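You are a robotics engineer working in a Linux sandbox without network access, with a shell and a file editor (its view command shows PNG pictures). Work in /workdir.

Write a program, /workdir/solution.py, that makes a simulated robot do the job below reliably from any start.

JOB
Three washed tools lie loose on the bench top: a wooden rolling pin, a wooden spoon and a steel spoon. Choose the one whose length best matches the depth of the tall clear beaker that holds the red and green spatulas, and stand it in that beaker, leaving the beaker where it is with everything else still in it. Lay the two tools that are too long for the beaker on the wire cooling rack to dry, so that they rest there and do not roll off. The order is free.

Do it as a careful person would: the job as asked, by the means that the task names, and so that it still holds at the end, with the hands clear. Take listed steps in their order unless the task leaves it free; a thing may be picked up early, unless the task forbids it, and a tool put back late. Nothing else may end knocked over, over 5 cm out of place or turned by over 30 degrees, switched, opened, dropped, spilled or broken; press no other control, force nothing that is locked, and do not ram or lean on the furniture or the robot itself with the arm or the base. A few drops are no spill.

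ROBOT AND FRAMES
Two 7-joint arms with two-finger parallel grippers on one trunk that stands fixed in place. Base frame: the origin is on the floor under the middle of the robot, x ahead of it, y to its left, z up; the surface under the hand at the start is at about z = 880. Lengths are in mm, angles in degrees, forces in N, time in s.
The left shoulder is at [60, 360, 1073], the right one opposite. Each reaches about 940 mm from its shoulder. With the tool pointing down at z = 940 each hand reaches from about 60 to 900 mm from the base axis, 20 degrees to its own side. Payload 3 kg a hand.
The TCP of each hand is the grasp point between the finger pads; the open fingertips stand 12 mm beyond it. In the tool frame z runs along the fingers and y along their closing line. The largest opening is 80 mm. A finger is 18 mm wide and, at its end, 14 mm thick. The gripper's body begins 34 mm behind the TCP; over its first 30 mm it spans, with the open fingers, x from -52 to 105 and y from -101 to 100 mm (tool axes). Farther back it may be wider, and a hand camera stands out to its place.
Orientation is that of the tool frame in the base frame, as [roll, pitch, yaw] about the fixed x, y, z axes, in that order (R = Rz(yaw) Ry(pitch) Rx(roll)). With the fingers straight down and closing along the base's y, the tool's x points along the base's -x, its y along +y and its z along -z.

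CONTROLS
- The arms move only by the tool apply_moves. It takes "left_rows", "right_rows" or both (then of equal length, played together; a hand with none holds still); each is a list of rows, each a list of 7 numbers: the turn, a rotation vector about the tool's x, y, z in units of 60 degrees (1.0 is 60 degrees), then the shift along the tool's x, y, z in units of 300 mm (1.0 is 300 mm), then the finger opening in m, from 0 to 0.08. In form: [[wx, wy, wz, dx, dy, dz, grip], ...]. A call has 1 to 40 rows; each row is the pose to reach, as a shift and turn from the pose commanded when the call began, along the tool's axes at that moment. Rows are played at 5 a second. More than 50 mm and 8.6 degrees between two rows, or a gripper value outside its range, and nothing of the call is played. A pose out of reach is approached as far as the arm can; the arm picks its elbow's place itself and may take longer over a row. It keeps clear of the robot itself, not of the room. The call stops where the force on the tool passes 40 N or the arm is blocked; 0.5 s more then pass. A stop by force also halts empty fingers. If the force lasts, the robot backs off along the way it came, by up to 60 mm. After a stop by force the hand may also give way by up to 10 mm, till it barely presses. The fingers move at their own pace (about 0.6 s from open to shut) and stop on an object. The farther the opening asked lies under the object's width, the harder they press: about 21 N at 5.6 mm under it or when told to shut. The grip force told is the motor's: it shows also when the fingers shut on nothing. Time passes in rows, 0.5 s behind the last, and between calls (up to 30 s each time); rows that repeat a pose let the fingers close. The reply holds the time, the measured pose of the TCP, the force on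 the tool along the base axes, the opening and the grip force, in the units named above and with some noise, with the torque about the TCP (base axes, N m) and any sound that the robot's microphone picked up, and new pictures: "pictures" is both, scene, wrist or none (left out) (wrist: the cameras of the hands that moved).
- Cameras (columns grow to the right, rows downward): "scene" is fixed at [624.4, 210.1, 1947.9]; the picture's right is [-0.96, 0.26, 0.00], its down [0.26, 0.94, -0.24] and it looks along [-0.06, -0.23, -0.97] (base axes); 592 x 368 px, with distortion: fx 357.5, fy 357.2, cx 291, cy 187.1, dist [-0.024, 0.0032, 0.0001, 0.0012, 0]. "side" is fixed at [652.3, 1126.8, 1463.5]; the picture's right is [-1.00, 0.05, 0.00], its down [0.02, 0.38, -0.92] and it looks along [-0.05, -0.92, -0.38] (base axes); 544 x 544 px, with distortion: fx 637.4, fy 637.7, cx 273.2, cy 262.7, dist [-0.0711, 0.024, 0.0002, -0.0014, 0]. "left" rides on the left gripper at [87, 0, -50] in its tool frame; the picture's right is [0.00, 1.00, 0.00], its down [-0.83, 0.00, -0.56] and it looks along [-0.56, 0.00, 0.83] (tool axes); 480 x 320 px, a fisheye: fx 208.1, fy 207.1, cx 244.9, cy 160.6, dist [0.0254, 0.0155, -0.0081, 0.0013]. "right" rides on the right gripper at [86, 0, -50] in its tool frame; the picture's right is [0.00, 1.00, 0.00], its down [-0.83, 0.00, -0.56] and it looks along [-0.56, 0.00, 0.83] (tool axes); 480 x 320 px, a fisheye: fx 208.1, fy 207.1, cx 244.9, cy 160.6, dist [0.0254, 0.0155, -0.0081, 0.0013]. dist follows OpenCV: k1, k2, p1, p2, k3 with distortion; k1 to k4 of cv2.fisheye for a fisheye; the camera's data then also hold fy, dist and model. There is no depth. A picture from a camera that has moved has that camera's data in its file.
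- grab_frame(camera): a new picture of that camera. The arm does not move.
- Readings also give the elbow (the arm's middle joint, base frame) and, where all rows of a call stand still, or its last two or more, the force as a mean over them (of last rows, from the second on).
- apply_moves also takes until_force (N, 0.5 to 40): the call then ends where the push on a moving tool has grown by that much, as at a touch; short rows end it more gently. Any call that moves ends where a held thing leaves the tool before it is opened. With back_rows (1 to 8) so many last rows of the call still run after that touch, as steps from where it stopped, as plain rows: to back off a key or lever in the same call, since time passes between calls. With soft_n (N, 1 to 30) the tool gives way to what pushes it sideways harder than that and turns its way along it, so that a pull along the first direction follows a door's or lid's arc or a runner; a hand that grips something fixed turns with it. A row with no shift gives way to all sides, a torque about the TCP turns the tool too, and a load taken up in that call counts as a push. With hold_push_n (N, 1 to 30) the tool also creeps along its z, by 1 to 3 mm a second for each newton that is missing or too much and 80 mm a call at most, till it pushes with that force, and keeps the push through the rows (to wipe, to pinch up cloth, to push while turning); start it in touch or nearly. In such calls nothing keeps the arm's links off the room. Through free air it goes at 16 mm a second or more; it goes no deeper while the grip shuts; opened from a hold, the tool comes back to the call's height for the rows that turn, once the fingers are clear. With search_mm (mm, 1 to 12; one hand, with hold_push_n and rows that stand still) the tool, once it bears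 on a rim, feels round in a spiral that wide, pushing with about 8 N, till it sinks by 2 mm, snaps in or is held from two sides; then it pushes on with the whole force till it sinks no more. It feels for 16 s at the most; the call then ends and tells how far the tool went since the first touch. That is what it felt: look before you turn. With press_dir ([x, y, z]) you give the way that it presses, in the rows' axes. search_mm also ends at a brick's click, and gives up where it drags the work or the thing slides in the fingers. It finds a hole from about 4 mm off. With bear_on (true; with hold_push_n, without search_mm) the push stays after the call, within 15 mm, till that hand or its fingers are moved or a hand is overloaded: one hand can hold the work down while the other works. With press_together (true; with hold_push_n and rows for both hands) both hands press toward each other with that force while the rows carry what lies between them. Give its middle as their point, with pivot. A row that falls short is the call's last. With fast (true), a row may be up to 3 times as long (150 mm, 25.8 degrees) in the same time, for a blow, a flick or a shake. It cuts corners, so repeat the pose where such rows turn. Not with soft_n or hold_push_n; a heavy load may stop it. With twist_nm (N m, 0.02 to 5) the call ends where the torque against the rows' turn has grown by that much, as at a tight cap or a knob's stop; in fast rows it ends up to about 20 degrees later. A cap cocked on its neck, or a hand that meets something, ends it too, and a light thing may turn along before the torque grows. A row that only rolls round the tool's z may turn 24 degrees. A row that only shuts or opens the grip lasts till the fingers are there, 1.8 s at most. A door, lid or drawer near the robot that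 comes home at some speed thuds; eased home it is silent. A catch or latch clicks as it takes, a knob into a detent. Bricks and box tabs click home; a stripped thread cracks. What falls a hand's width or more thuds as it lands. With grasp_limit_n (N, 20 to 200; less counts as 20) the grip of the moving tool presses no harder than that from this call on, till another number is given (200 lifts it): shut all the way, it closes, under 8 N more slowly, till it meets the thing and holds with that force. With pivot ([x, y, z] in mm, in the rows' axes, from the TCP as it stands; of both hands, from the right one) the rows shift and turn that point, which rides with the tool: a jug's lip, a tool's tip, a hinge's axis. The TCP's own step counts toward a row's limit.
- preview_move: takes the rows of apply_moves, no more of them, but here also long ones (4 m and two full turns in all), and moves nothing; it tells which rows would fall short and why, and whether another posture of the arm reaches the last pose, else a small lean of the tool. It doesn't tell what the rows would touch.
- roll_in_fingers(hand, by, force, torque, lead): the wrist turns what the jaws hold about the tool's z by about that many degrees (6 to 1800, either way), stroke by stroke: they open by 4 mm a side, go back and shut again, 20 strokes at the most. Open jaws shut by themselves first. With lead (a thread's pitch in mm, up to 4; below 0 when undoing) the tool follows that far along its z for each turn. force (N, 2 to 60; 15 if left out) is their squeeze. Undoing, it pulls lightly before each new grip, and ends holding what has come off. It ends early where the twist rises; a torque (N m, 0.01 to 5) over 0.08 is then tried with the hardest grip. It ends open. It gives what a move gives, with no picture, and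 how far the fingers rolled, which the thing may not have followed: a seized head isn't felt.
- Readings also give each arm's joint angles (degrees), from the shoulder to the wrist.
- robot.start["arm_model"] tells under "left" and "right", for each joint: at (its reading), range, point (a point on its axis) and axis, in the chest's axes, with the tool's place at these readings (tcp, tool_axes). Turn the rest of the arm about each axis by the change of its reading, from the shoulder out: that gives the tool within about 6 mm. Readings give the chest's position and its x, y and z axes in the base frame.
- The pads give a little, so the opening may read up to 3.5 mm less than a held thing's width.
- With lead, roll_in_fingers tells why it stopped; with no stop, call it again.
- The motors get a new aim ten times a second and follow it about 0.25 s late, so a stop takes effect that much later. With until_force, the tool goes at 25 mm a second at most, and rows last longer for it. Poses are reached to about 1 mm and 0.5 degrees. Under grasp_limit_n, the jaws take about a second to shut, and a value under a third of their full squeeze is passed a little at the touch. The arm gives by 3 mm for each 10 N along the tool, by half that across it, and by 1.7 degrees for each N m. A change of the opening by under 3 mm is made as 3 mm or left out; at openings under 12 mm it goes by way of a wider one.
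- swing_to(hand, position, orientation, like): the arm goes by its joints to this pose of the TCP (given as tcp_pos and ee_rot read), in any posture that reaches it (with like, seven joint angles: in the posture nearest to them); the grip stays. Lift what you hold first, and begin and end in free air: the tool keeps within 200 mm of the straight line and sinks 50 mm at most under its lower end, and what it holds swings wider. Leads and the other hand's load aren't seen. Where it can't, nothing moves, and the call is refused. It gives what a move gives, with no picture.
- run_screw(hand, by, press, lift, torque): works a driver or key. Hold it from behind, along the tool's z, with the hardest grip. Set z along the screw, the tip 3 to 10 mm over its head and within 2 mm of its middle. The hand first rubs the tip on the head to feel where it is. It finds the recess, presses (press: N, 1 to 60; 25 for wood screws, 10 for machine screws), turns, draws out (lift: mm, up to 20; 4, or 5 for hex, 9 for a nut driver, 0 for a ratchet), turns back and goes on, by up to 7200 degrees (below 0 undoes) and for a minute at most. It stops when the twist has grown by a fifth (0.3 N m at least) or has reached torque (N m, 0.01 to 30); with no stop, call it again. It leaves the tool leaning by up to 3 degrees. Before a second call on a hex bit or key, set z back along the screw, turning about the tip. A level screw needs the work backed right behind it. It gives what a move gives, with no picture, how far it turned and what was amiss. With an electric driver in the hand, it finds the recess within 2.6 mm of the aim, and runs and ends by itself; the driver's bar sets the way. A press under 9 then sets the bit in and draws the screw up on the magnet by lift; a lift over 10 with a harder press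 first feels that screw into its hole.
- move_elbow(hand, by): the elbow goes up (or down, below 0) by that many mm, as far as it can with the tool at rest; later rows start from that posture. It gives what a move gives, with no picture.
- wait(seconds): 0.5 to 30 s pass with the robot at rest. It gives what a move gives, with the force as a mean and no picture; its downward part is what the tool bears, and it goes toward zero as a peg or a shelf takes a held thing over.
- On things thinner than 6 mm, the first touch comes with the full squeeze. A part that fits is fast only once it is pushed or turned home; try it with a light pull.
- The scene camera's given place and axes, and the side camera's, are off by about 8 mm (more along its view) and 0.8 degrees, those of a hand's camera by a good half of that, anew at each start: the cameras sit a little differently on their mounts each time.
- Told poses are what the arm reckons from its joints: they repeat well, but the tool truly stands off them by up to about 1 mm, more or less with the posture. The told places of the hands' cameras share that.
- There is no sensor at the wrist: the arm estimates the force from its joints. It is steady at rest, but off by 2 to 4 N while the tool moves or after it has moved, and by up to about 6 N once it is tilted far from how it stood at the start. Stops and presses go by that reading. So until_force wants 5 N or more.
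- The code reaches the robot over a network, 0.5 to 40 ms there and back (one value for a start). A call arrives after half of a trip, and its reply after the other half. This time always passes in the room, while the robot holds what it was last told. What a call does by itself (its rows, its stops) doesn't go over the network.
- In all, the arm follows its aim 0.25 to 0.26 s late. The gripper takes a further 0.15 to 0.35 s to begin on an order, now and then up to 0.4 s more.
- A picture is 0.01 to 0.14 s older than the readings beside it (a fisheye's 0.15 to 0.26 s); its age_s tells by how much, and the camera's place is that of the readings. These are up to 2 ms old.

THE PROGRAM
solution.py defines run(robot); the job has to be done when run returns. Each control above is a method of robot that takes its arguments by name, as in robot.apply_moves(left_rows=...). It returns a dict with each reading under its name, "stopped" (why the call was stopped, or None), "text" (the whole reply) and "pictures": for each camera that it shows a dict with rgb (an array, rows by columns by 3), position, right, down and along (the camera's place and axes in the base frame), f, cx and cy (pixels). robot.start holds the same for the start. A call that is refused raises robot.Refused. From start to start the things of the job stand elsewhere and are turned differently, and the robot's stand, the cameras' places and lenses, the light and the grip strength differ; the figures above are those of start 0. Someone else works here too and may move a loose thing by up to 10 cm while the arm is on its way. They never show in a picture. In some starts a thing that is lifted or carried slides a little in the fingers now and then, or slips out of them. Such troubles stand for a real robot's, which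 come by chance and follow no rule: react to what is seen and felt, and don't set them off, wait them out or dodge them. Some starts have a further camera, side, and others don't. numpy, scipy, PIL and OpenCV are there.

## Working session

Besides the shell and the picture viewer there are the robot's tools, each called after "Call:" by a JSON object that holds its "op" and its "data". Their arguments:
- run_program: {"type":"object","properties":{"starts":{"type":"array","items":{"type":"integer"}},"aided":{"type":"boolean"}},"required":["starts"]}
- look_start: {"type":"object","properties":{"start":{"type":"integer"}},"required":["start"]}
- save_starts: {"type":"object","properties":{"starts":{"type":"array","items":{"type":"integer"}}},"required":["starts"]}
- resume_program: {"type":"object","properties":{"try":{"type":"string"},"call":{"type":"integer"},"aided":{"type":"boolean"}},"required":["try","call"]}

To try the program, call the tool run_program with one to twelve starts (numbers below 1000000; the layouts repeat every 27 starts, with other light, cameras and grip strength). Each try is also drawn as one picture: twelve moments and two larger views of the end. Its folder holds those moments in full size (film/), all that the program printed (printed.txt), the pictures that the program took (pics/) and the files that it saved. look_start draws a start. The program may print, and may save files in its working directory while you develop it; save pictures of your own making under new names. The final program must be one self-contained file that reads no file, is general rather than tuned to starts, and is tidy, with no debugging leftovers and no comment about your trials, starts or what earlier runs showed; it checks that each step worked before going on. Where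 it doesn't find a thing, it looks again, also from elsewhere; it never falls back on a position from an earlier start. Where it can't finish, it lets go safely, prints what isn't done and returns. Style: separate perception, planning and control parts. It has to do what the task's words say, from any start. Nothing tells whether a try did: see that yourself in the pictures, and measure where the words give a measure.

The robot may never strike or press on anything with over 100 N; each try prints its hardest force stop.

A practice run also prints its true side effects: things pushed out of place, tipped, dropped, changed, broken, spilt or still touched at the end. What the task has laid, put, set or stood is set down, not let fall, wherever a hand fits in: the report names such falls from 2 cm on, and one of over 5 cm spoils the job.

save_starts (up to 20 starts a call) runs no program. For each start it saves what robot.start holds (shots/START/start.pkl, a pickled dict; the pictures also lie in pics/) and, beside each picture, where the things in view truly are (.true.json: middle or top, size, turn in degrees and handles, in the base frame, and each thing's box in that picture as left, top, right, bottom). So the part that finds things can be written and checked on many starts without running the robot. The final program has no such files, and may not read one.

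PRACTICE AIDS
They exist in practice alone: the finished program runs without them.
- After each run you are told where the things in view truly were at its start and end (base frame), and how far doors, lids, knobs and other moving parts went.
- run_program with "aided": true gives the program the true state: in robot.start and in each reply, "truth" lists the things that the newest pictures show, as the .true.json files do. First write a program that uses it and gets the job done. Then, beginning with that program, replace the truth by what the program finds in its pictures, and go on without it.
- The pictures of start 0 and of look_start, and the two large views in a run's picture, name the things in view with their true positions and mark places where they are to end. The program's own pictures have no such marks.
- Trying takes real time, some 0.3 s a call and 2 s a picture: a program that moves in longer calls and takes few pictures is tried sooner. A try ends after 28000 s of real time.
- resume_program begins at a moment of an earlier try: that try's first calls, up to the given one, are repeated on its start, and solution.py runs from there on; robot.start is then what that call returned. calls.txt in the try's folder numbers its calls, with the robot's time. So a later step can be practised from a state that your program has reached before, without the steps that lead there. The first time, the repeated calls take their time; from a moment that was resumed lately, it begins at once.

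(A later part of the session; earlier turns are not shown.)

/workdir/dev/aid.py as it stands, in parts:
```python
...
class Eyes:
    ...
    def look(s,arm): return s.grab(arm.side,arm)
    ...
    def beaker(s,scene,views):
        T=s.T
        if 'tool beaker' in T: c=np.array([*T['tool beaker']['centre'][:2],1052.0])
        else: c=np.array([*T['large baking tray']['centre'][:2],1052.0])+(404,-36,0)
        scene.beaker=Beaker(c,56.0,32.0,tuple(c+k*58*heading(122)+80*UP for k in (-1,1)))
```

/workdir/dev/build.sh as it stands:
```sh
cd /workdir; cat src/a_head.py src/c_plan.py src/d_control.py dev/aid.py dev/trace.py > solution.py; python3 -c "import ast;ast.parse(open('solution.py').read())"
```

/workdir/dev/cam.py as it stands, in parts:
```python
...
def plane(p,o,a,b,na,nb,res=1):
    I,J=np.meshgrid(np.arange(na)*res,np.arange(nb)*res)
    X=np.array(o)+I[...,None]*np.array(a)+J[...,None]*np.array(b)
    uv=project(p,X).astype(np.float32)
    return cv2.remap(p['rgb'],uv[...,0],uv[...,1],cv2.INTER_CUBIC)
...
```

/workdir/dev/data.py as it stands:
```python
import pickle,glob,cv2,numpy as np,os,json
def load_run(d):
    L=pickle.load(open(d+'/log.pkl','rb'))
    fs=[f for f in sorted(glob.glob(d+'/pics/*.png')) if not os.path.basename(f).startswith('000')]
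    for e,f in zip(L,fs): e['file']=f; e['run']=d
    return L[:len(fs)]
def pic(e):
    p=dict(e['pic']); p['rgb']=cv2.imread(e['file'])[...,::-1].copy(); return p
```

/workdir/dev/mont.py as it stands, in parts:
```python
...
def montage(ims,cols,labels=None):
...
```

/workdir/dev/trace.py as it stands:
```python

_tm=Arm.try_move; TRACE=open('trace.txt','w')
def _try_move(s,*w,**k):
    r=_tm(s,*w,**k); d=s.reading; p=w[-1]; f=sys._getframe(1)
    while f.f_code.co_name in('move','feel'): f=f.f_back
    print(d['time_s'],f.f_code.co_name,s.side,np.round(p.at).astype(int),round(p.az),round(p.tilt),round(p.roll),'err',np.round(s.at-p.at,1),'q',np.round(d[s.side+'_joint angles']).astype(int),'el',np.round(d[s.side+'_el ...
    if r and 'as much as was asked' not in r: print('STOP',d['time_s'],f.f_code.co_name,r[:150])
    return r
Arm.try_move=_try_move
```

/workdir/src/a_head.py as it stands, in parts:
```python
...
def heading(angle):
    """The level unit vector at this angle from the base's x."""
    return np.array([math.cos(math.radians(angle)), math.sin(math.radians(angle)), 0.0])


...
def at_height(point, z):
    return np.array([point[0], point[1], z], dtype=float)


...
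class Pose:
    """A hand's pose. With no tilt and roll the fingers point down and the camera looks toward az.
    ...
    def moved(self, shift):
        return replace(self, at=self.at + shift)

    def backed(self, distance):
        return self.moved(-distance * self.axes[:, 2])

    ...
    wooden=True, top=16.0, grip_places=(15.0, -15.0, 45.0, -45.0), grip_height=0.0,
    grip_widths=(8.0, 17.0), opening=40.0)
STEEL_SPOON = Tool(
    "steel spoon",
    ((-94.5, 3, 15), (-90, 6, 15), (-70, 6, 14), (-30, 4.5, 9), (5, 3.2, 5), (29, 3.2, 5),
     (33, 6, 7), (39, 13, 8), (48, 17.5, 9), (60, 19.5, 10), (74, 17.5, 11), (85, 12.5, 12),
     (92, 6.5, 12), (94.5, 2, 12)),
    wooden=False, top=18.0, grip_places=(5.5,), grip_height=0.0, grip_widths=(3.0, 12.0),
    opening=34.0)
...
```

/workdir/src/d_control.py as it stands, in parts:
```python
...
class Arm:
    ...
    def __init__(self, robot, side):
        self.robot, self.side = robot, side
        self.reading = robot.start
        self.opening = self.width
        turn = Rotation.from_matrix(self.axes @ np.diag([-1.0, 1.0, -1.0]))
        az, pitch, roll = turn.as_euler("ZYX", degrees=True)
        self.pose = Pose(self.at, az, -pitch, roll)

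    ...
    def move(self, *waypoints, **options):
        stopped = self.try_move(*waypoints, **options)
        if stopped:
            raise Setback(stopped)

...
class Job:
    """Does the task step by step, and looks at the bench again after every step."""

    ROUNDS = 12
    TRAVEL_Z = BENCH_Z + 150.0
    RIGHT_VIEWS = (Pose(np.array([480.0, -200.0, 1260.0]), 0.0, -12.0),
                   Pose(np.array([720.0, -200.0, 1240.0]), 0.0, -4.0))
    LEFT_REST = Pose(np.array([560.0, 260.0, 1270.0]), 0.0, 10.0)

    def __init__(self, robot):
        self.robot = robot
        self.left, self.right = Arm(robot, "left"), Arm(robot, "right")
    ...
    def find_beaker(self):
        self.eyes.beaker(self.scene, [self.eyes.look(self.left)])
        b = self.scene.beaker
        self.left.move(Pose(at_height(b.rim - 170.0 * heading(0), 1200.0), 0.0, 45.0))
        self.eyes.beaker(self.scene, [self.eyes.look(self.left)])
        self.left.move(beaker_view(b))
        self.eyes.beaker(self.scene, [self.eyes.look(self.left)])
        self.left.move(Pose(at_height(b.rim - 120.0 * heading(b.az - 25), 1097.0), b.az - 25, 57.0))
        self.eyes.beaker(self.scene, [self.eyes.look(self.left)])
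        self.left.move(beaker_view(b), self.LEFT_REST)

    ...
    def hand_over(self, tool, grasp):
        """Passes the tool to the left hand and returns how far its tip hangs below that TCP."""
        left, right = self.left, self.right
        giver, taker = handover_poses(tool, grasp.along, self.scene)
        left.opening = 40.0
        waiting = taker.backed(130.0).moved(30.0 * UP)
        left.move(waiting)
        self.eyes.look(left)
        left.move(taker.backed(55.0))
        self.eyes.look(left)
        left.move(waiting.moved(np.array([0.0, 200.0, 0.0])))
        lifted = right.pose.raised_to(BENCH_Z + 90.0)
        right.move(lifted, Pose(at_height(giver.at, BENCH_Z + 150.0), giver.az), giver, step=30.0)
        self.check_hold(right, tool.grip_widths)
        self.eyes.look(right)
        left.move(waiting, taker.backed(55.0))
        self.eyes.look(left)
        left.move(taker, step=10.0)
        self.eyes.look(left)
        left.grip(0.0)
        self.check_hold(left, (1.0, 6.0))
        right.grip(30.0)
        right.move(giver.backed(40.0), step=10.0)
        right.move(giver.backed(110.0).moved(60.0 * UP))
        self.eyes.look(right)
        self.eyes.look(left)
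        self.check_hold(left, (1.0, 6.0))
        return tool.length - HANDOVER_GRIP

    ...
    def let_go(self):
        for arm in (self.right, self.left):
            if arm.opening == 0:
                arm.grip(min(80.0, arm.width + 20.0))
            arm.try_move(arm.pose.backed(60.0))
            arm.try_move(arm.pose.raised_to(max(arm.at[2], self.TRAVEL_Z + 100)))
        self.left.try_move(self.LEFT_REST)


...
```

Call:
{"op": "run_program", "data": {"starts": [1,2,5,9], "aided": true}}

```text
start 1: the program ran to its end; ended at 371 s after 364 calls; force stops 0; side effects: none; picture: runs/009_start1/film.png
truly, at the start (base frame, mm): spoon middle [340.0, -125.0, 889.0], turned 91.0 degrees; beaker top [890.0, 203.0, 884.0], turned -90.0 degrees; rolling pin middle [415.0, -410.0, 908.0], turned 6.0 degrees; rack top [790.0, -220.0, 898.0], turned -90.0 degrees; wooden spoon middle [388.0, -288.0, 888.0], turned 177.0 degrees; raw croissant middle [476.0, 114.0, 907.0]; raw croissant middle [686.0, 98.0, 908.0]; raw croissant middle [573.0, 221.0, 908.0]; raw croissant middle [410.0, 245.0, 909.0]; large baking tray middle [486.0, 239.0, 893.0], turned 1.0 degrees; stiff baking liner middle [486.0, 239.0, 882.0], turned 1.0 degrees; raw croissant middle [503.0, 360.0, 907.0]
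truly, at the end (base frame, mm): spoon middle [385.0, -150.0, 889.0], turned 89.0 degrees; beaker top [890.0, 203.0, 884.0], turned -90.0 degrees; rolling pin middle [415.0, -410.0, 908.0], turned 6.0 degrees; rack top [790.0, -220.0, 898.0], turned -90.0 degrees; wooden spoon middle [388.0, -288.0, 888.0], turned 177.0 degrees; cooling rack middle [790.0, -220.0, 889.0], turned -90.0 degrees; raw croissant middle [573.0, 221.0, 908.0]; raw croissant middle [503.0, 360.0, 907.0]; raw croissant middle [664.0, 364.0, 911.0]; large baking tray middle [486.0, 239.0, 893.0], turned 1.0 degrees; raw croissant middle [410.0, 245.0, 909.0]; stiff baking liner middle [486.0, 239.0, 882.0], turned 1.0 degrees; raw croissant middle [476.0, 114.0, 907.0]; raw croissant middle [686.0, 98.0, 908.0]; spatula middle [866.0, 235.0, 1008.0], turned -60.0 degrees
moved spoon 55 True 10
STOP 33.4 hand_over the left hand fell short
steel spoon: the left hand fell short
STOP 35.8 let_go the right hand fell short
STOP 36.5 let_go the right hand fell short
STOP 61.8 hand_over the left hand fell short
steel spoon: the left hand fell short
STOP 64.2 let_go the right hand fell short
STOP 65.0 let_go the right hand fell short
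STOP 91.9 hand_over the left hand fell short
steel spoon: the left hand fell short
STOP 94.3 let_go the right hand fell short
STOP 95.0 let_go the right hand fell short
STOP 121.7 hand_over the left hand fell short
steel spoon: the left hand fell short
STOP 124.1 let_go the right hand fell short
STOP 124.8 let_go the right hand fell short
STOP 151.5 hand_over the left hand fell short
steel spoon: the left hand fell short
STOP 153.9 let_go the right hand fell short
STOP 154.6 let_go the right hand fell short
STOP 180.1 hand_over the left hand fell short
steel spoon: the left hand fell short
STOP 182.5 let_go the right hand fell short
STOP 183.2 let_go the right hand fell short
STOP 209.1 hand_over the left hand fell short
steel spoon: the left hand fell short
STOP 211.5 let_go the right hand fell short
STOP 212.2 let_go the right hand fell short
STOP 239.4 hand_over the left hand fell short
steel spoon: the left hand fell short
STOP 241.8 let_go the right hand fell short
STOP 242.6 let_go the right hand fell short
STOP 268.0 hand_over the left hand fell short
steel spoon: the left hand fell short
STOP 270.5 let_go the right hand fell short
STOP 271.2 let_go the right hand fell short
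STOP 296.9 hand_over the left hand fell short
steel spoon: the left hand fell short
STOP 299.3 let_go the right hand fell short
STOP 300.0 let_go the right hand fell short
STOP 326.8 hand_over the left hand fell short
steel spoon: the left hand fell short
STOP 329.2 let_go the right hand fell short
STOP 329.9 let_go the right hand fell short
STOP 356.8 hand_over the left hand fell short
steel spoon: the left hand fell short
STOP 359.2 let_go the right hand fell short
STOP 359.9 let_go the right hand fell short
Not done: the steel spoon is not in its place.
Not done: the wooden spoon is not in its place.
Not done: the rolling pin is not in its place.

start 2: the program ran to its end; ended at 351 s after 358 calls; force stops 0; side effects: none; picture: runs/009_start2/film.png
truly, at the start (base frame, mm): spoon middle [395.0, -13.0, 889.0], turned 14.0 degrees; beaker top [890.0, 303.0, 884.0], turned -90.0 degrees; rolling pin middle [455.0, -303.0, 908.0], turned -90.0 degrees; rack top [759.0, -143.0, 898.0], turned 107.0 degrees; wooden spoon middle [284.0, -257.0, 888.0], turned -129.0 degrees; raw croissant middle [476.0, 214.0, 907.0]; cooling rack middle [759.0, -143.0, 889.0], turned 107.0 degrees; raw croissant middle [686.0, 198.0, 908.0]; raw croissant middle [573.0, 321.0, 908.0]; mouldy bun middle [924.0, -451.0, 898.0]; raw croissant middle [410.0, 344.0, 909.0]; large baking tray middle [487.0, 339.0, 893.0], turned 1.0 degrees; stiff baking liner middle [487.0, 339.0, 882.0], turned 1.0 degrees
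truly, at the end (base frame, mm): spoon middle [388.0, -3.0, 889.0], turned 146.0 degrees; beaker top [890.0, 303.0, 884.0], turned -90.0 degrees; rolling pin middle [455.0, -303.0, 908.0], turned -90.0 degrees; rack top [759.0, -143.0, 898.0], turned 107.0 degrees; wooden spoon middle [284.0, -257.0, 888.0], turned -129.0 degrees; cooling rack middle [759.0, -143.0, 889.0], turned 107.0 degrees; raw croissant middle [573.0, 321.0, 908.0]; raw croissant middle [476.0, 214.0, 907.0]; raw croissant middle [686.0, 198.0, 908.0]; large baking tray middle [487.0, 339.0, 893.0], turned 1.0 degrees; raw croissant middle [410.0, 344.0, 909.0]; stiff baking liner middle [487.0, 339.0, 882.0], turned 1.0 degrees; raw croissant middle [503.0, 460.0, 907.0]; spatula middle [866.0, 335.0, 1008.0], turned -60.0 degrees; raw croissant middle [665.0, 464.0, 911.0]; spatula middle [911.0, 270.0, 1008.0], turned 122.0 degrees
STOP 63.0 hand_over the left hand fell short
steel spoon: the left hand fell short
STOP 65.5 let_go the right hand fell short
STOP 66.2 let_go the right hand fell short
STOP 89.9 hand_over the left hand fell short
steel spoon: the left hand fell short
STOP 92.3 let_go the right hand fell short
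STOP 93.0 let_go the right hand fell short
STOP 117.0 hand_over the left hand fell short
steel spoon: the left hand fell short
STOP 119.4 let_go the right hand fell short
STOP 120.1 let_go the right hand fell short
STOP 144.0 hand_over the left hand fell short
steel spoon: the left hand fell short
STOP 146.2 let_go the right hand fell short
STOP 146.9 let_go the right hand fell short
STOP 170.6 hand_over the left hand fell short
steel spoon: the left hand fell short
STOP 173.0 let_go the right hand fell short
STOP 173.7 let_go the right hand fell short
STOP 199.0 hand_over the left hand fell short
steel spoon: the left hand fell short
STOP 201.4 let_go the right hand fell short
STOP 202.2 let_go the right hand fell short
STOP 226.6 hand_over the left hand fell short
steel spoon: the left hand fell short
STOP 228.8 let_go the right hand fell short
STOP 229.6 let_go the right hand fell short
STOP 254.2 hand_over the left hand fell short
steel spoon: the left hand fell short
STOP 256.6 let_go the right hand fell short
STOP 257.3 let_go the right hand fell short
STOP 282.3 hand_over the left hand fell short
steel spoon: the left hand fell short
STOP 284.9 let_go the right hand fell short
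STOP 285.6 let_go the right hand fell short
STOP 309.6 hand_over the left hand fell short
steel spoon: the left hand fell short
STOP 312.0 let_go the right hand fell short
STOP 312.7 let_go the right hand fell short
STOP 338.6 hand_over the left hand fell short
steel spoon: the left hand fell short
STOP 340.9 let_go the right hand fell short
STOP 341.6 let_go the right hand fell short
Not done: the steel spoon is not in its place.
Not done: the wooden spoon is not in its place.
Not done: the rolling pin is not in its place.

start 5: the program ran to its end; ended at 331 s after 301 calls; force stops 0; side effects: none; picture: runs/009_start5/film.png
truly, at the start (base frame, mm): spoon middle [359.0, -226.0, 889.0], turned 6.0 degrees; beaker top [940.0, 253.0, 884.0], turned -90.0 degrees; rolling pin middle [577.0, -501.0, 908.0], turned -2.0 degrees; rack top [875.0, -223.0, 898.0], turned 98.0 degrees; wooden spoon middle [605.0, -233.0, 888.0], turned -91.0 degrees; raw croissant middle [526.0, 164.0, 907.0]; raw croissant middle [623.0, 271.0, 908.0]; raw croissant middle [736.0, 148.0, 908.0]; raw croissant middle [460.0, 295.0, 909.0]; large baking tray middle [536.0, 289.0, 893.0], turned 1.0 degrees; stiff baking liner middle [536.0, 289.0, 882.0], turned 1.0 degrees; raw croissant middle [553.0, 410.0, 907.0]; raw croissant middle [714.0, 414.0, 911.0]; oven temperature dial middle [339.0, -755.0, 884.0], turned to 0.0 degrees (shut 0.0, open 260.0); spatula middle [916.0, 285.0, 1008.0], turned -60.0 degrees
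truly, at the end (base frame, mm): spoon middle [917.0, 234.0, 977.0], turned 39.0 degrees; beaker top [940.0, 253.0, 884.0], turned -90.0 degrees; rolling pin middle [855.0, -226.0, 926.0], turned 98.0 degrees; rack top [875.0, -223.0, 898.0], turned 98.0 degrees; wooden spoon middle [799.0, -233.0, 906.0], turned -82.0 degrees; raw croissant middle [623.0, 271.0, 908.0]; raw croissant middle [460.0, 295.0, 909.0]; raw croissant middle [526.0, 164.0, 907.0]; large baking tray middle [536.0, 289.0, 893.0], turned 1.0 degrees; stiff baking liner middle [536.0, 289.0, 882.0], turned 1.0 degrees; raw croissant middle [553.0, 410.0, 907.0]; raw croissant middle [736.0, 148.0, 908.0]; raw croissant middle [714.0, 414.0, 911.0]
truly, parts that move: oven temperature dial turns from 0 (shut) to 260 (open) degrees: 0 at the start, 0 to 0 on the way, 0 at the end
STOP 32.2 turn_on_bench stopped in row 4 (right hand): the held thing left the tool; the commanded pose is now the measured one
steel spoon: stopped in row 4 (right hand): the held thing left the tool; the commanded pose is now the measured one
STOP 61.9 hand_over the left hand fell short
steel spoon: the left hand fell short
STOP 64.3 let_go the right hand fell short
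STOP 65.0 let_go the right hand fell short
STOP 86.9 pick stopped in row 4 (right hand): the held thing left the tool; the commanded pose is now the measured one
steel spoon: stopped in row 4 (right hand): the held thing left the tool; the commanded pose is now the measured one
STOP 113.0 pick stopped in row 4 (right hand): the held thing left the tool; the commanded pose is now the measured one
steel spoon: stopped in row 4 (right hand): the held thing left the tool; the commanded pose is now the measured one
STOP 147.3 hand_over stopped in row 5 (right hand): the held thing left the tool; the commanded pose is now the measured one
steel spoon: stopped in row 5 (right hand): the held thing left the tool; the commanded pose is now the measured one
STOP 278.4 lay_on_rack stopped in row 5 (right hand): the held thing left the tool; the commanded pose is now the measured one
rolling pin: stopped in row 5 (right hand): the held thing left the tool; the commanded pose is now the measured one

start 9: the program crashed; ended at 0 s after 2 calls; force stops 0; side effects: none; picture: runs/009_start9/film.png
truly, at the start (base frame, mm): spoon middle [574.0, -130.0, 889.0], turned -166.0 degrees; beaker top [940.0, 203.0, 884.0], turned -90.0 degrees; rolling pin middle [543.0, -559.0, 908.0], turned -174.0 degrees; rack top [840.0, -220.0, 898.0], turned -90.0 degrees; wooden spoon middle [404.0, -159.0, 888.0], turned 80.0 degrees; raw croissant middle [736.0, 98.0, 908.0]; raw croissant middle [526.0, 114.0, 907.0]; raw croissant middle [623.0, 221.0, 908.0]; large baking tray middle [537.0, 239.0, 893.0], turned 1.0 degrees; stiff baking liner middle [537.0, 239.0, 882.0], turned 1.0 degrees; raw croissant middle [460.0, 244.0, 909.0]; spatula middle [916.0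, 235.0, 1008.0], turned -60.0 degrees; raw croissant middle [553.0, 360.0, 907.0]; raw croissant middle [715.0, 364.0, 911.0]; spatula middle [961.0, 170.0, 1008.0], turned 122.0 degrees; tool beaker middle [940.0, 203.0, 966.0], turned -90.0 degrees
truly, at the end (base frame, mm): spoon middle [574.0, -130.0, 889.0], turned -166.0 degrees; beaker top [940.0, 203.0, 884.0], turned -90.0 degrees; rolling pin middle [543.0, -559.0, 908.0], turned -174.0 degrees; rack top [840.0, -220.0, 898.0], turned -90.0 degrees; wooden spoon middle [404.0, -159.0, 888.0], turned 80.0 degrees; raw croissant middle [736.0, 98.0, 908.0]; raw croissant middle [526.0, 114.0, 907.0]; raw croissant middle [623.0, 221.0, 908.0]; large baking tray middle [537.0, 239.0, 893.0], turned 1.0 degrees; stiff baking liner middle [537.0, 239.0, 882.0], turned 1.0 degrees; raw croissant middle [460.0, 244.0, 909.0]; spatula middle [916.0, 235.0, 1008.0], turned -60.0 degrees; raw croissant middle [553.0, 360.0, 907.0]; raw croissant middle [715.0, 364.0, 911.0]; spatula middle [961.0, 170.0, 1008.0], turned 122.0 degrees; tool beaker middle [940.0, 203.0, 966.0], turned -90.0 degrees
Stopped: 0.08020000000000001 is not a number from 0 to 0.08
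Traceback (most recent call last):
  File "solution.py", line 754, in run
    job.run()
    ~~~~~~~^^
  File "solution.py", line 536, in run
    self.left.move(self.LEFT_REST)
    ~~~~~~~~~~~~~~^^^^^^^^^^^^^^^^
  File "solution.py", line 486, in move
    stopped = self.try_move(*waypoints, **options)
  File "solution.py", line 805, in _try_move
    r=_tm(s,*w,**k); d=s.reading; p=w[-1]; f=sys._getframe(1)
  File "solution.py", line 473, in try_move
    self.reading = self.robot.apply_moves(**self._rows(part), **stops)
                   ~~~~~~~~~~~~~~~~~~~~~~^^^^^^^^^^^^^^^^^^^^^^^^^^^^^
Refused: 0.08020000000000001 is not a number from 0 to 0.08

During handling of the above exception, another exception occurred:

Traceback (most recent call last):
  File "solution.py", line 757, in run
    job.let_go()
    ~~~~~~~~~~^^
  File "solution.py", line 746, in let_go
    arm.try_move(arm.pose.backed(60.0))
    ~~~~~~~~~~~~^^^^^^^^^^^^^^^^^^^^^^^
  File "solution.py", line 805, in _try_move
    r=_tm(s,*w,**k); d=s.reading; p=w[-1]; f=sys._getframe(1)
  File "solution.py", line 473, in try_move
    self.reading = self.robot.apply_moves(**self._rows(part), **stops)
                   ~~~~~~~~~~~~~~~~~~~~~~^^^^^^^^^^^^^^^^^^^^^^^^^^^^^
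Refused: 0.08020000000000001 is not a number from 0 to 0.08
```

```bash
cd /workdir; grep -n "hand_over\|let_go" runs/009_start1/trace.txt | head -8 | cut -c1-200; grep "hand_over" runs/009_start2/trace.txt | head -6 | cut -c1-200; echo; grep -v "survey\|find_beaker\|let_go" runs/009_start5/trace.txt | sed 's/err \[[^]]*\]//; s/el \[[^]]*\]//; s/q \[[^]]*\]//;s/stopped in row//' | cut -c1-130 | awk '$1<200'
```

```text
16:32.5 hand_over left [ 478 -114 1287] 0 52 0 err [ 1.1 -0.4 -2. ] q [ 33  -3  24 104 -50  57  78] el [  90  300 1393] F [-0.9, -1.0, -4.4] w 40.0 
17:33.4 hand_over left [ 537 -114 1211] 0 52 0 err [-26.8   0.4  34.6] q [ 31   0  23 106 -54  52  81] el [ 110  292 1388] F [-0.7, -1.4, -3.4] w 40.0 the left hand fell short
18:35.8 let_go right [ 388 -138  974] -93 0 0 err [ -0.7   0.2 -59.8] q [ -8 -13  45 156  16  34 115] el [  56 -301 1394] F [1.7, 1.3, 0.8] w 25.8 the right hand fell short
19:36.5 let_go right [ 388 -137 1130] -93 0 0 err [   0.     0.  -216.3] q [ -8 -13  45 156  16  34 115] el [  56 -301 1394] F [1.8, 1.2, 0.8] w 25.8 the right hand fell short
20:37.6 let_go left [ 463 -114 1282] 0 52 0 err [ 0.1 -0.3  0.2] q [ 33  -5  25 106 -50  57  79] el [  81  305 1394] F [-0.6, -0.6, -3.4] w 40.0 
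21:38.5 let_go left [ 463 -114 1283] 0 52 0 err [ 0.5 -0.2 -0.1] q [ 33  -5  25 106 -50  57  79] el [  81  305 1394] F [-0.3, -0.5, -3.3] w 40.0 
22:41.2 let_go left [ 560  260 1270] 0 10 0 err [ 1.   0.8 -0.9] q [ 28 -15 -13 108  -6  77  15] el [  64  379 1399] F [0.8, -1.8, -2.5] w 40.0 
30:60.9 hand_over left [ 478 -114 1287] 0 52 0 err [ 1.2 -1.3 -1.2] q [ 34  -3  23 104 -51  57  78] el [  91  300 1393] F [0.1, -0.6, -3.5] w 40.0 
62.1 hand_over left [ 478    6 1287] 0 52 0 err [ 1.3 -0.5 -0.4] q [ 15 -24  28 124 -36  42  64] el [  -8  338 1392] F [-2.5, -0.2, 0.6] w 40.0 
63.0 hand_over left [ 537    6 1211] 0 52 0 err [-27.5  -0.4  34.6] q [ 12 -19  29 126 -41  37  68] el [  19  328 1395] F [-1.4, 0.9, 1.2] w 40.0 the left hand fell short
89.0 hand_over left [ 478    6 1287] 0 52 0 err [ 1.2 -1.2 -1.5] q [ 17 -23  26 124 -37  43  65] el [  -3  342 1393] F [0.7, 0.3, 1.8] w 40.0 
89.9 hand_over left [ 537    6 1211] 0 52 0 err [-27.    0.2  36.1] q [ 14 -18  27 126 -42  37  69] el [  22  331 1396] F [-1.9, 0.0, 2.1] w 40.0 the left hand fell short
116.0 hand_over left [ 478    6 1287] 0 52 0 err [ 0.8 -0.6 -0.6] q [ 19 -23  24 124 -38  43  65] el [  -2  345 1393] F [-1.0, -0.3, 1.4] w 40.0 
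117.0 hand_over left [ 537    6 1211] 0 52 0 err [-27.7   0.3  35. ] q [ 16 -18  25 126 -43  38  70] el [  24  333 1396] F [-1.8, -0.3, 0.5] w 40.0 the left hand fell short

2.0 run left [ 560  260 1270] 0 10 0    F [0.5, -1.0, -0.5] w 80.0 
18.4 pick right [ 364 -225 1014] 6 0 0    F [1.3, -2.3, -0.8] w 34.4 
19.8 pick right [ 364 -225  934] 6 0 0    F [1.8, -0.4, -2.7] w 34.4 
22.0 pick right [ 364 -225  900] 6 0 0    F [0.4, -1.1, -0.3] w 34.4 
23.5 pick right [ 364 -225  894] 6 0 0    F [1.0, -3.1, 1.0] w 34.4 
26.6 pick right [ 364 -225  914] 6 0 0    F [0.7, -1.7, -1.2] w 6.2 
32.2 turn_on_bench right [ 380 -120  963] 150 0 0    F [-0.9, -1.3, -1.8] w 0.0  4 (right hand): the held thing left the tool; the
49.5 pick right [ 378 -152 1014] -89 0 0    F [1.9, -1.1, -0.6] w 34.0 
50.9 pick right [ 378 -152  934] -89 0 0    F [-1.4, -0.3, -1.3] w 34.0 
53.1 pick right [ 378 -152  900] -89 0 0    F [2.4, -1.0, 1.3] w 34.0 
54.6 pick right [ 378 -152  894] -89 0 0    F [0.3, 0.0, 0.0] w 34.0 
57.9 pick right [ 378 -152  914] -89 0 0    F [0.0, -1.8, -2.5] w 5.6 
60.7 hand_over left [ 478 -114 1287] 0 52 0    F [0.1, -2.3, -0.7] w 40.0 
61.9 hand_over left [ 537 -114 1211] 0 52 0    F [-0.1, -2.0, -0.9] w 40.0 the left hand fell short
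78.8 pick right [ 377 -153 1014] -87 0 0    F [0.8, -0.7, 0.7] w 33.6 
80.2 pick right [ 377 -153  934] -87 0 0    F [1.2, 1.2, 0.4] w 33.6 
82.4 pick right [ 377 -153  900] -87 0 0    F [1.3, -2.5, 0.9] w 33.6 
83.9 pick right [ 377 -153  894] -87 0 0    F [0.1, -2.1, 0.2] w 33.6 
86.9 pick right [ 377 -153  914] -87 0 0    F [-0.5, -2.4, -2.0] w 0.0  4 (right hand): the held thing left the tool; the commande
104.9 pick right [ 376 -157 1014] -84 0 0    F [1.2, -3.0, -1.0] w 34.0 
106.2 pick right [ 376 -157  934] -84 0 0    F [0.7, -1.8, 1.2] w 34.0 
108.4 pick right [ 376 -157  900] -84 0 0    F [0.9, -1.8, -0.2] w 34.0 
110.0 pick right [ 376 -157  894] -84 0 0    F [0.1, -1.9, 0.9] w 34.0 
113.0 pick right [ 376 -157  914] -84 0 0    F [0.5, -1.1, 0.4] w 0.0  4 (right hand): the held thing left the tool; the commanded
130.5 pick right [ 377 -157 1014] -73 0 0    F [1.1, -0.4, -0.8] w 34.0 
131.9 pick right [ 377 -157  934] -73 0 0    F [-0.4, -2.0, -1.0] w 34.0 
134.1 pick right [ 377 -157  900] -73 0 0    F [0.8, -0.2, -0.4] w 34.0 
135.6 pick right [ 377 -157  894] -73 0 0    F [0.9, -1.1, 0.9] w 34.0 
138.7 pick right [ 377 -157  914] -73 0 0    F [1.1, -1.6, 0.1] w 6.0 
141.5 hand_over left [ 478 -114 1287] 0 52 0    F [0.2, -1.4, -1.4] w 40.0 
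143.9 hand_over left [ 537 -114 1211] 0 52 0    F [0.1, -3.2, 0.5] w 40.0 
145.9 hand_over left [ 478   86 1287] 0 52 0    F [-0.4, -1.2, -0.4] w 40.0 
147.3 hand_over right [ 580 -120 1095] 90 90 0    F [-0.6, -1.0, -1.0] w 0.0  5 (right hand): the held thing left the tool; the co
163.3 pick right [ 408 -194 1014] -68 0 0    F [0.0, -1.3, -0.2] w 34.0 
164.7 pick right [ 408 -194  934] -68 0 0    F [0.1, -0.6, -1.0] w 34.0 
166.9 pick right [ 408 -194  900] -68 0 0    F [-1.0, -3.2, -1.1] w 34.0 
168.4 pick right [ 408 -194  894] -68 0 0    F [0.8, -1.4, 0.9] w 34.0 
171.5 pick right [ 408 -194  914] -68 0 0    F [0.3, -2.6, -0.5] w 6.2 
174.3 hand_over left [ 478 -114 1287] 0 52 0    F [-0.8, -1.4, -1.0] w 40.0 
175.6 hand_over left [ 537 -114 1211] 0 52 0    F [-1.9, -2.9, 0.4] w 40.0 
177.7 hand_over left [ 478   86 1287] 0 52 0    F [0.0, -3.4, -1.4] w 40.0 
186.2 hand_over right [ 580 -120 1095] 90 90 0    F [2.0, 0.5, -2.5] w 5.6 
188.6 hand_over left [ 537 -114 1211] 0 52 0    F [0.1, -2.6, 0.8] w 40.0 
190.5 hand_over left [ 580 -114 1177] 0 52 0    F [0.3, -3.4, -0.9] w 40.0 
195.6 hand_over right [ 580 -160 1095] 90 90 0    F [2.0, 1.2, -2.5] w 29.8 
196.9 hand_over right [ 580 -230 1155] 90 90 0    F [2.7, -0.3, -2.3] w 29.8 
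```

```bash
cd /workdir; cat > dev/inhand.py <<'E'
import sys; sys.path.insert(0,'dev')
from data import *
N={'steel spoon':'spoon'}
for d in sys.argv[1:]:
    print(d)
    for e in load_run(d):
        if not e['tool'] or e['at'] is None: continue
        n=N.get(e['tool'],e['tool']); t=e['T'][n]
        if n in e['seen'] and e['width']<60 and (e['width']<12 or n=='rolling pin'):
            print('  ',e['t'],e['tag'],e['cam'],n,'w',e['width'],'in tool',np.round(e['axes'].T@(np.array(t['centre'])-e['at']),1),'tilt',t['tilt'],'yaw',t['yaw'],t['foot_top_z'])
E
python3 dev/inhand.py runs/008_start0 runs/009_start5; grep -v "survey\|find_beaker\|let_go" runs/009_start5/trace.txt | sed 's/err \[[^]]*\]//; s/el \[[^]]*\]//; s/q \[[^]]*\]//;s/stopped in row//' | cut -c1-110 | awk '$1>268 && $1<282'
```

```text
runs/008_start0
   31.1 pick right spoon w 6.0 in tool [-6.7  0.5  4.9] tilt 10 yaw -96.0 [896.0, 922.0]
   42.2 hand_over right spoon w 6.0 in tool [-7.1  1.   4.7] tilt 91 yaw 172.0 [1005.0, 1196.0]
   48.2 hand_over left spoon w 2.9 in tool [59.3 -5.  44.1] tilt 93 yaw 121.0 [1005.0, 1196.0]
   55.6 lower_into_beaker left spoon w 2.7 in tool [58.9 -3.9 44.4] tilt 93 yaw 81.0 [1046.0, 1238.0]
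   57.9 lower_into_beaker left spoon w 2.7 in tool [59.4 -3.9 44.2] tilt 93 yaw 49.0 [1076.0, 1270.0]
   61.5 lower_into_beaker left spoon w 2.7 in tool [58.8 -3.8 44.1] tilt 93 yaw 56.0 [1009.0, 1202.0]
   69.3 lower_into_beaker left spoon w 2.7 in tool [59.2 -4.  44.1] tilt 92 yaw 73.0 [884.0, 1076.0]
   99.0 pick right wooden spoon w 10.3 in tool [-15.    0.5   5.7] tilt 1 yaw -98.0 [900.0, 917.0]
   106.6 lay_on_rack right wooden spoon w 10.4 in tool [-15.3   0.    5.8] tilt 2 yaw 160.0 [948.0, 966.0]
   108.2 lay_on_rack right wooden spoon w 10.4 in tool [-15.3   0.7   5.3] tilt 1 yaw 160.0 [948.0, 965.0]
   132.9 pick right rolling pin w 55.2 in tool [-1.  -0.2  2.9] tilt 0 yaw -9.0 [900.0, 955.0]
   137.2 lay_on_rack right rolling pin w 55.2 in tool [-0.2 -0.7  2.9] tilt 0 yaw -20.0 [928.0, 984.0]
   139.2 lay_on_rack right rolling pin w 55.2 in tool [-0.6  0.   9.2] tilt 0 yaw -20.0 [919.0, 976.0]
runs/009_start5
   26.6 pick right spoon w 6.2 in tool [ 5.5 -0.4  3.9] tilt 1 yaw 6.0 [901.0, 919.0]
   57.9 pick right spoon w 5.6 in tool [-5.6 -1.2  5.1] tilt 16 yaw 93.0 [894.0, 922.0]
   138.7 pick right spoon w 6.0 in tool [-5.9 -1.   4.6] tilt 12 yaw 109.0 [896.0, 923.0]
   171.5 pick right spoon w 6.2 in tool [-5.3  0.1  4.4] tilt 1 yaw 111.0 [900.0, 918.0]
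   186.2 hand_over right spoon w 5.6 in tool [-10.5   0.5   5.3] tilt 91 yaw 81.0 [1011.0, 1200.0]
   192.3 hand_over left spoon w 2.6 in tool [57.1 -2.9 44.1] tilt 94 yaw 88.0 [1010.0, 1200.0]
   200.3 lower_into_beaker left spoon w 2.6 in tool [56.3 -1.6 43.5] tilt 94 yaw 73.0 [1047.0, 1240.0]
   202.7 lower_into_beaker left spoon w 2.6 in tool [56.9 -2.  44.3] tilt 94 yaw 51.0 [1080.0, 1274.0]
   206.2 lower_into_beaker left spoon w 2.6 in tool [56.8 -1.9 43.5] tilt 94 yaw 60.0 [1013.0, 1207.0]
   213.9 lower_into_beaker left spoon w 2.6 in tool [56.9 -2.3 43.4] tilt 94 yaw 72.0 [889.0, 1081.0]
   244.0 pick right wooden spoon w 10.0 in tool [-15.2  -0.1   6.6] tilt 1 yaw -91.0 [898.0, 917.0]
   246.0 lay_on_rack right wooden spoon w 10.0 in tool [-15.    0.1   6.1] tilt 1 yaw -82.0 [947.0, 967.0]
   248.6 lay_on_rack right wooden spoon w 10.0 in tool [-14.9   0.3   5.9] tilt 1 yaw -82.0 [948.0, 965.0]
   276.7 pick right rolling pin w 55.2 in tool [-0.2  0.   2.3] tilt 0 yaw -2.0 [901.0, 956.0]
   303.5 pick right rolling pin w 55.2 in tool [0.  0.1 3. ] tilt 52 yaw -2.0 [887.0, 968.0]
   310.8 lay_on_rack right rolling pin w 55.2 in tool [0.1 0.1 2.6] tilt 52 yaw 98.0 [916.0, 995.0]
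   314.2 lay_on_rack right rolling pin w 55.2 in tool [-0.2 -0.2  1.8] tilt 66 yaw 98.0 [918.0, 995.0]
268.3 pick right [ 577 -501  987] -2 0 0    F [-0.3, -3.3, -0.8] w 80.0 
272.1 pick right [ 577 -501  916] -2 0 0    F [1.0, -1.6, -0.5] w 80.0 
273.6 pick right [ 577 -501  910] -2 0 0    F [0.3, -0.8, 0.4] w 80.0 
276.7 pick right [ 577 -501  930] -2 0 0    F [2.4, -1.4, -5.9] w 55.2 
278.4 lay_on_rack right [ 600 -222  958] 98 0 0    F [0.7, -1.5, -1.0] w 0.0  5 (right hand): the held thing l
```

```bash
cd /workdir; python3 - <<'E'
import sys; sys.path.insert(0,'dev')
from data import *; from cam import *; from mont import montage
ims=[]
for run in ('008_start0','009_start5'):
  L=load_run('runs/'+run)
  S=[e for e in L if e['tag']=='lower_into_beaker'][1:2]+[e for e in L if e['tag']=='hand_over' and e['cam']=='left' and e['width']>30][-2:-1]
  for e in S:
    p=pic(e); A=e['axes']; t=e['T']['spoon']; c=np.array(t['centre'])
    d=A@np.array([np.sin(np.radians(52)),0,np.cos(np.radians(52))]); 
    im=plane(p,c-110*d-25*A[:,1],d,A[:,1],880,200,0.25)
    im=np.clip(255*(im/255.)**0.7,0,255).astype(np.uint8)[...,::-1].copy()
    for k in range(0,880,40): cv2.line(im,(k,0),(k,8),(0,255,0)); cv2.putText(im,str(k//4-110),(k,22),0,0.35,(0,255,0))
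    for k in range(0,200,20): cv2.line(im,(0,k),(8,k),(0,255,0))
    ims.append(im)
cv2.imwrite('/tmp/a.png',montage(ims,1))
E
python3 dev/inhand.py runs/009_start1 runs/009_start2 | awk '{print $1,$6,$(NF-5)}' | tr '\n' ';'
```

```text
awk: cmd. line:1: (FILENAME=- FNR=1) fatal: attempt to access field -4
```

View /tmp/a.png

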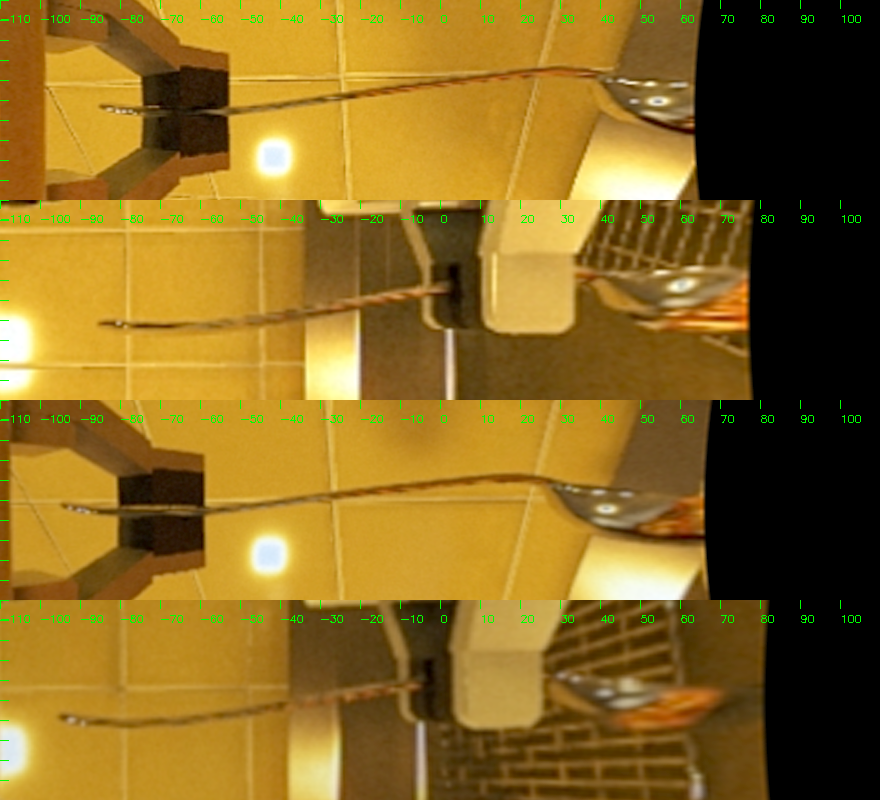

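```bash
cd /workdir; python3 - <<'E'
s=open('src/a_head.py').read()
a=s.index("    ((-94.5, 3, 15)"); b=s.index("    wooden=False")
s=s[:a]+'''    ((-94.5, 3, 4), (-90, 6, 3.5), (-70, 6, 3), (-50, 5.3, 5), (-30, 4.5, 8), (5, 3.2, 13),
     (29, 3.2, 15), (33, 6, 14), (39, 13, 13), (48, 17.5, 13), (60, 19.5, 13), (74, 17.5, 14),
     (85, 12.5, 15), (92, 6.5, 16), (94.5, 2, 16)),
'''+s[b:]
s=s.replace("grip_widths=(3.0, 12.0)","grip_widths=(1.5, 12.0)").replace("grip_widths=(8.0, 17.0)","grip_widths=(7.0, 17.0)")
open('src/a_head.py','w').write(s)
s=open('src/d_control.py').read()
s=s.replace("        self.opening = self.width\n","        self.opening = 80.0\n")
s=s.replace('''        left.move(waiting)
        self.eyes.look(left)
        left.move(taker.backed(55.0))
        self.eyes.look(left)
        left.move(waiting.moved(np.array([0.0, 200.0, 0.0])))
''','')
s=s.replace("ROUNDS = 12","ROUNDS = 9")
s=s.replace('''        self.left.move(Pose(at_height(b.rim - 120.0 * heading(b.az - 25), 1097.0), b.az - 25, 57.0))
        self.eyes.beaker(self.scene, [self.eyes.look(self.left)])
''','''        self.left.move(Pose(at_height(b.rim - 120.0 * heading(b.az - 25), 1097.0), b.az - 25, 57.0))
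        self.eyes.beaker(self.scene, [self.eyes.look(self.left)])
''')
s=s.replace('''        for arm in (self.right, self.left):
            if arm.opening == 0:''','''        for arm in (self.left, self.right):
            if arm.opening == 0:''')
open('src/d_control.py','w').write(s)
s=open('dev/trace.py').read()
s=s.replace("""    if r and 'as much as was asked' not in r: print('STOP',d['time_s'],f.f_code.co_name,r[:150])
""","""    if r and 'as much as was asked' not in r: r='%s %s %s'%(d['time_s'],f.f_code.co_name,r.split('; the comm')[0].split('): ')[-1][:60])
""")
open('dev/trace.py','w').write(s)
E
sh dev/build.sh
```

```text
(no output)
```

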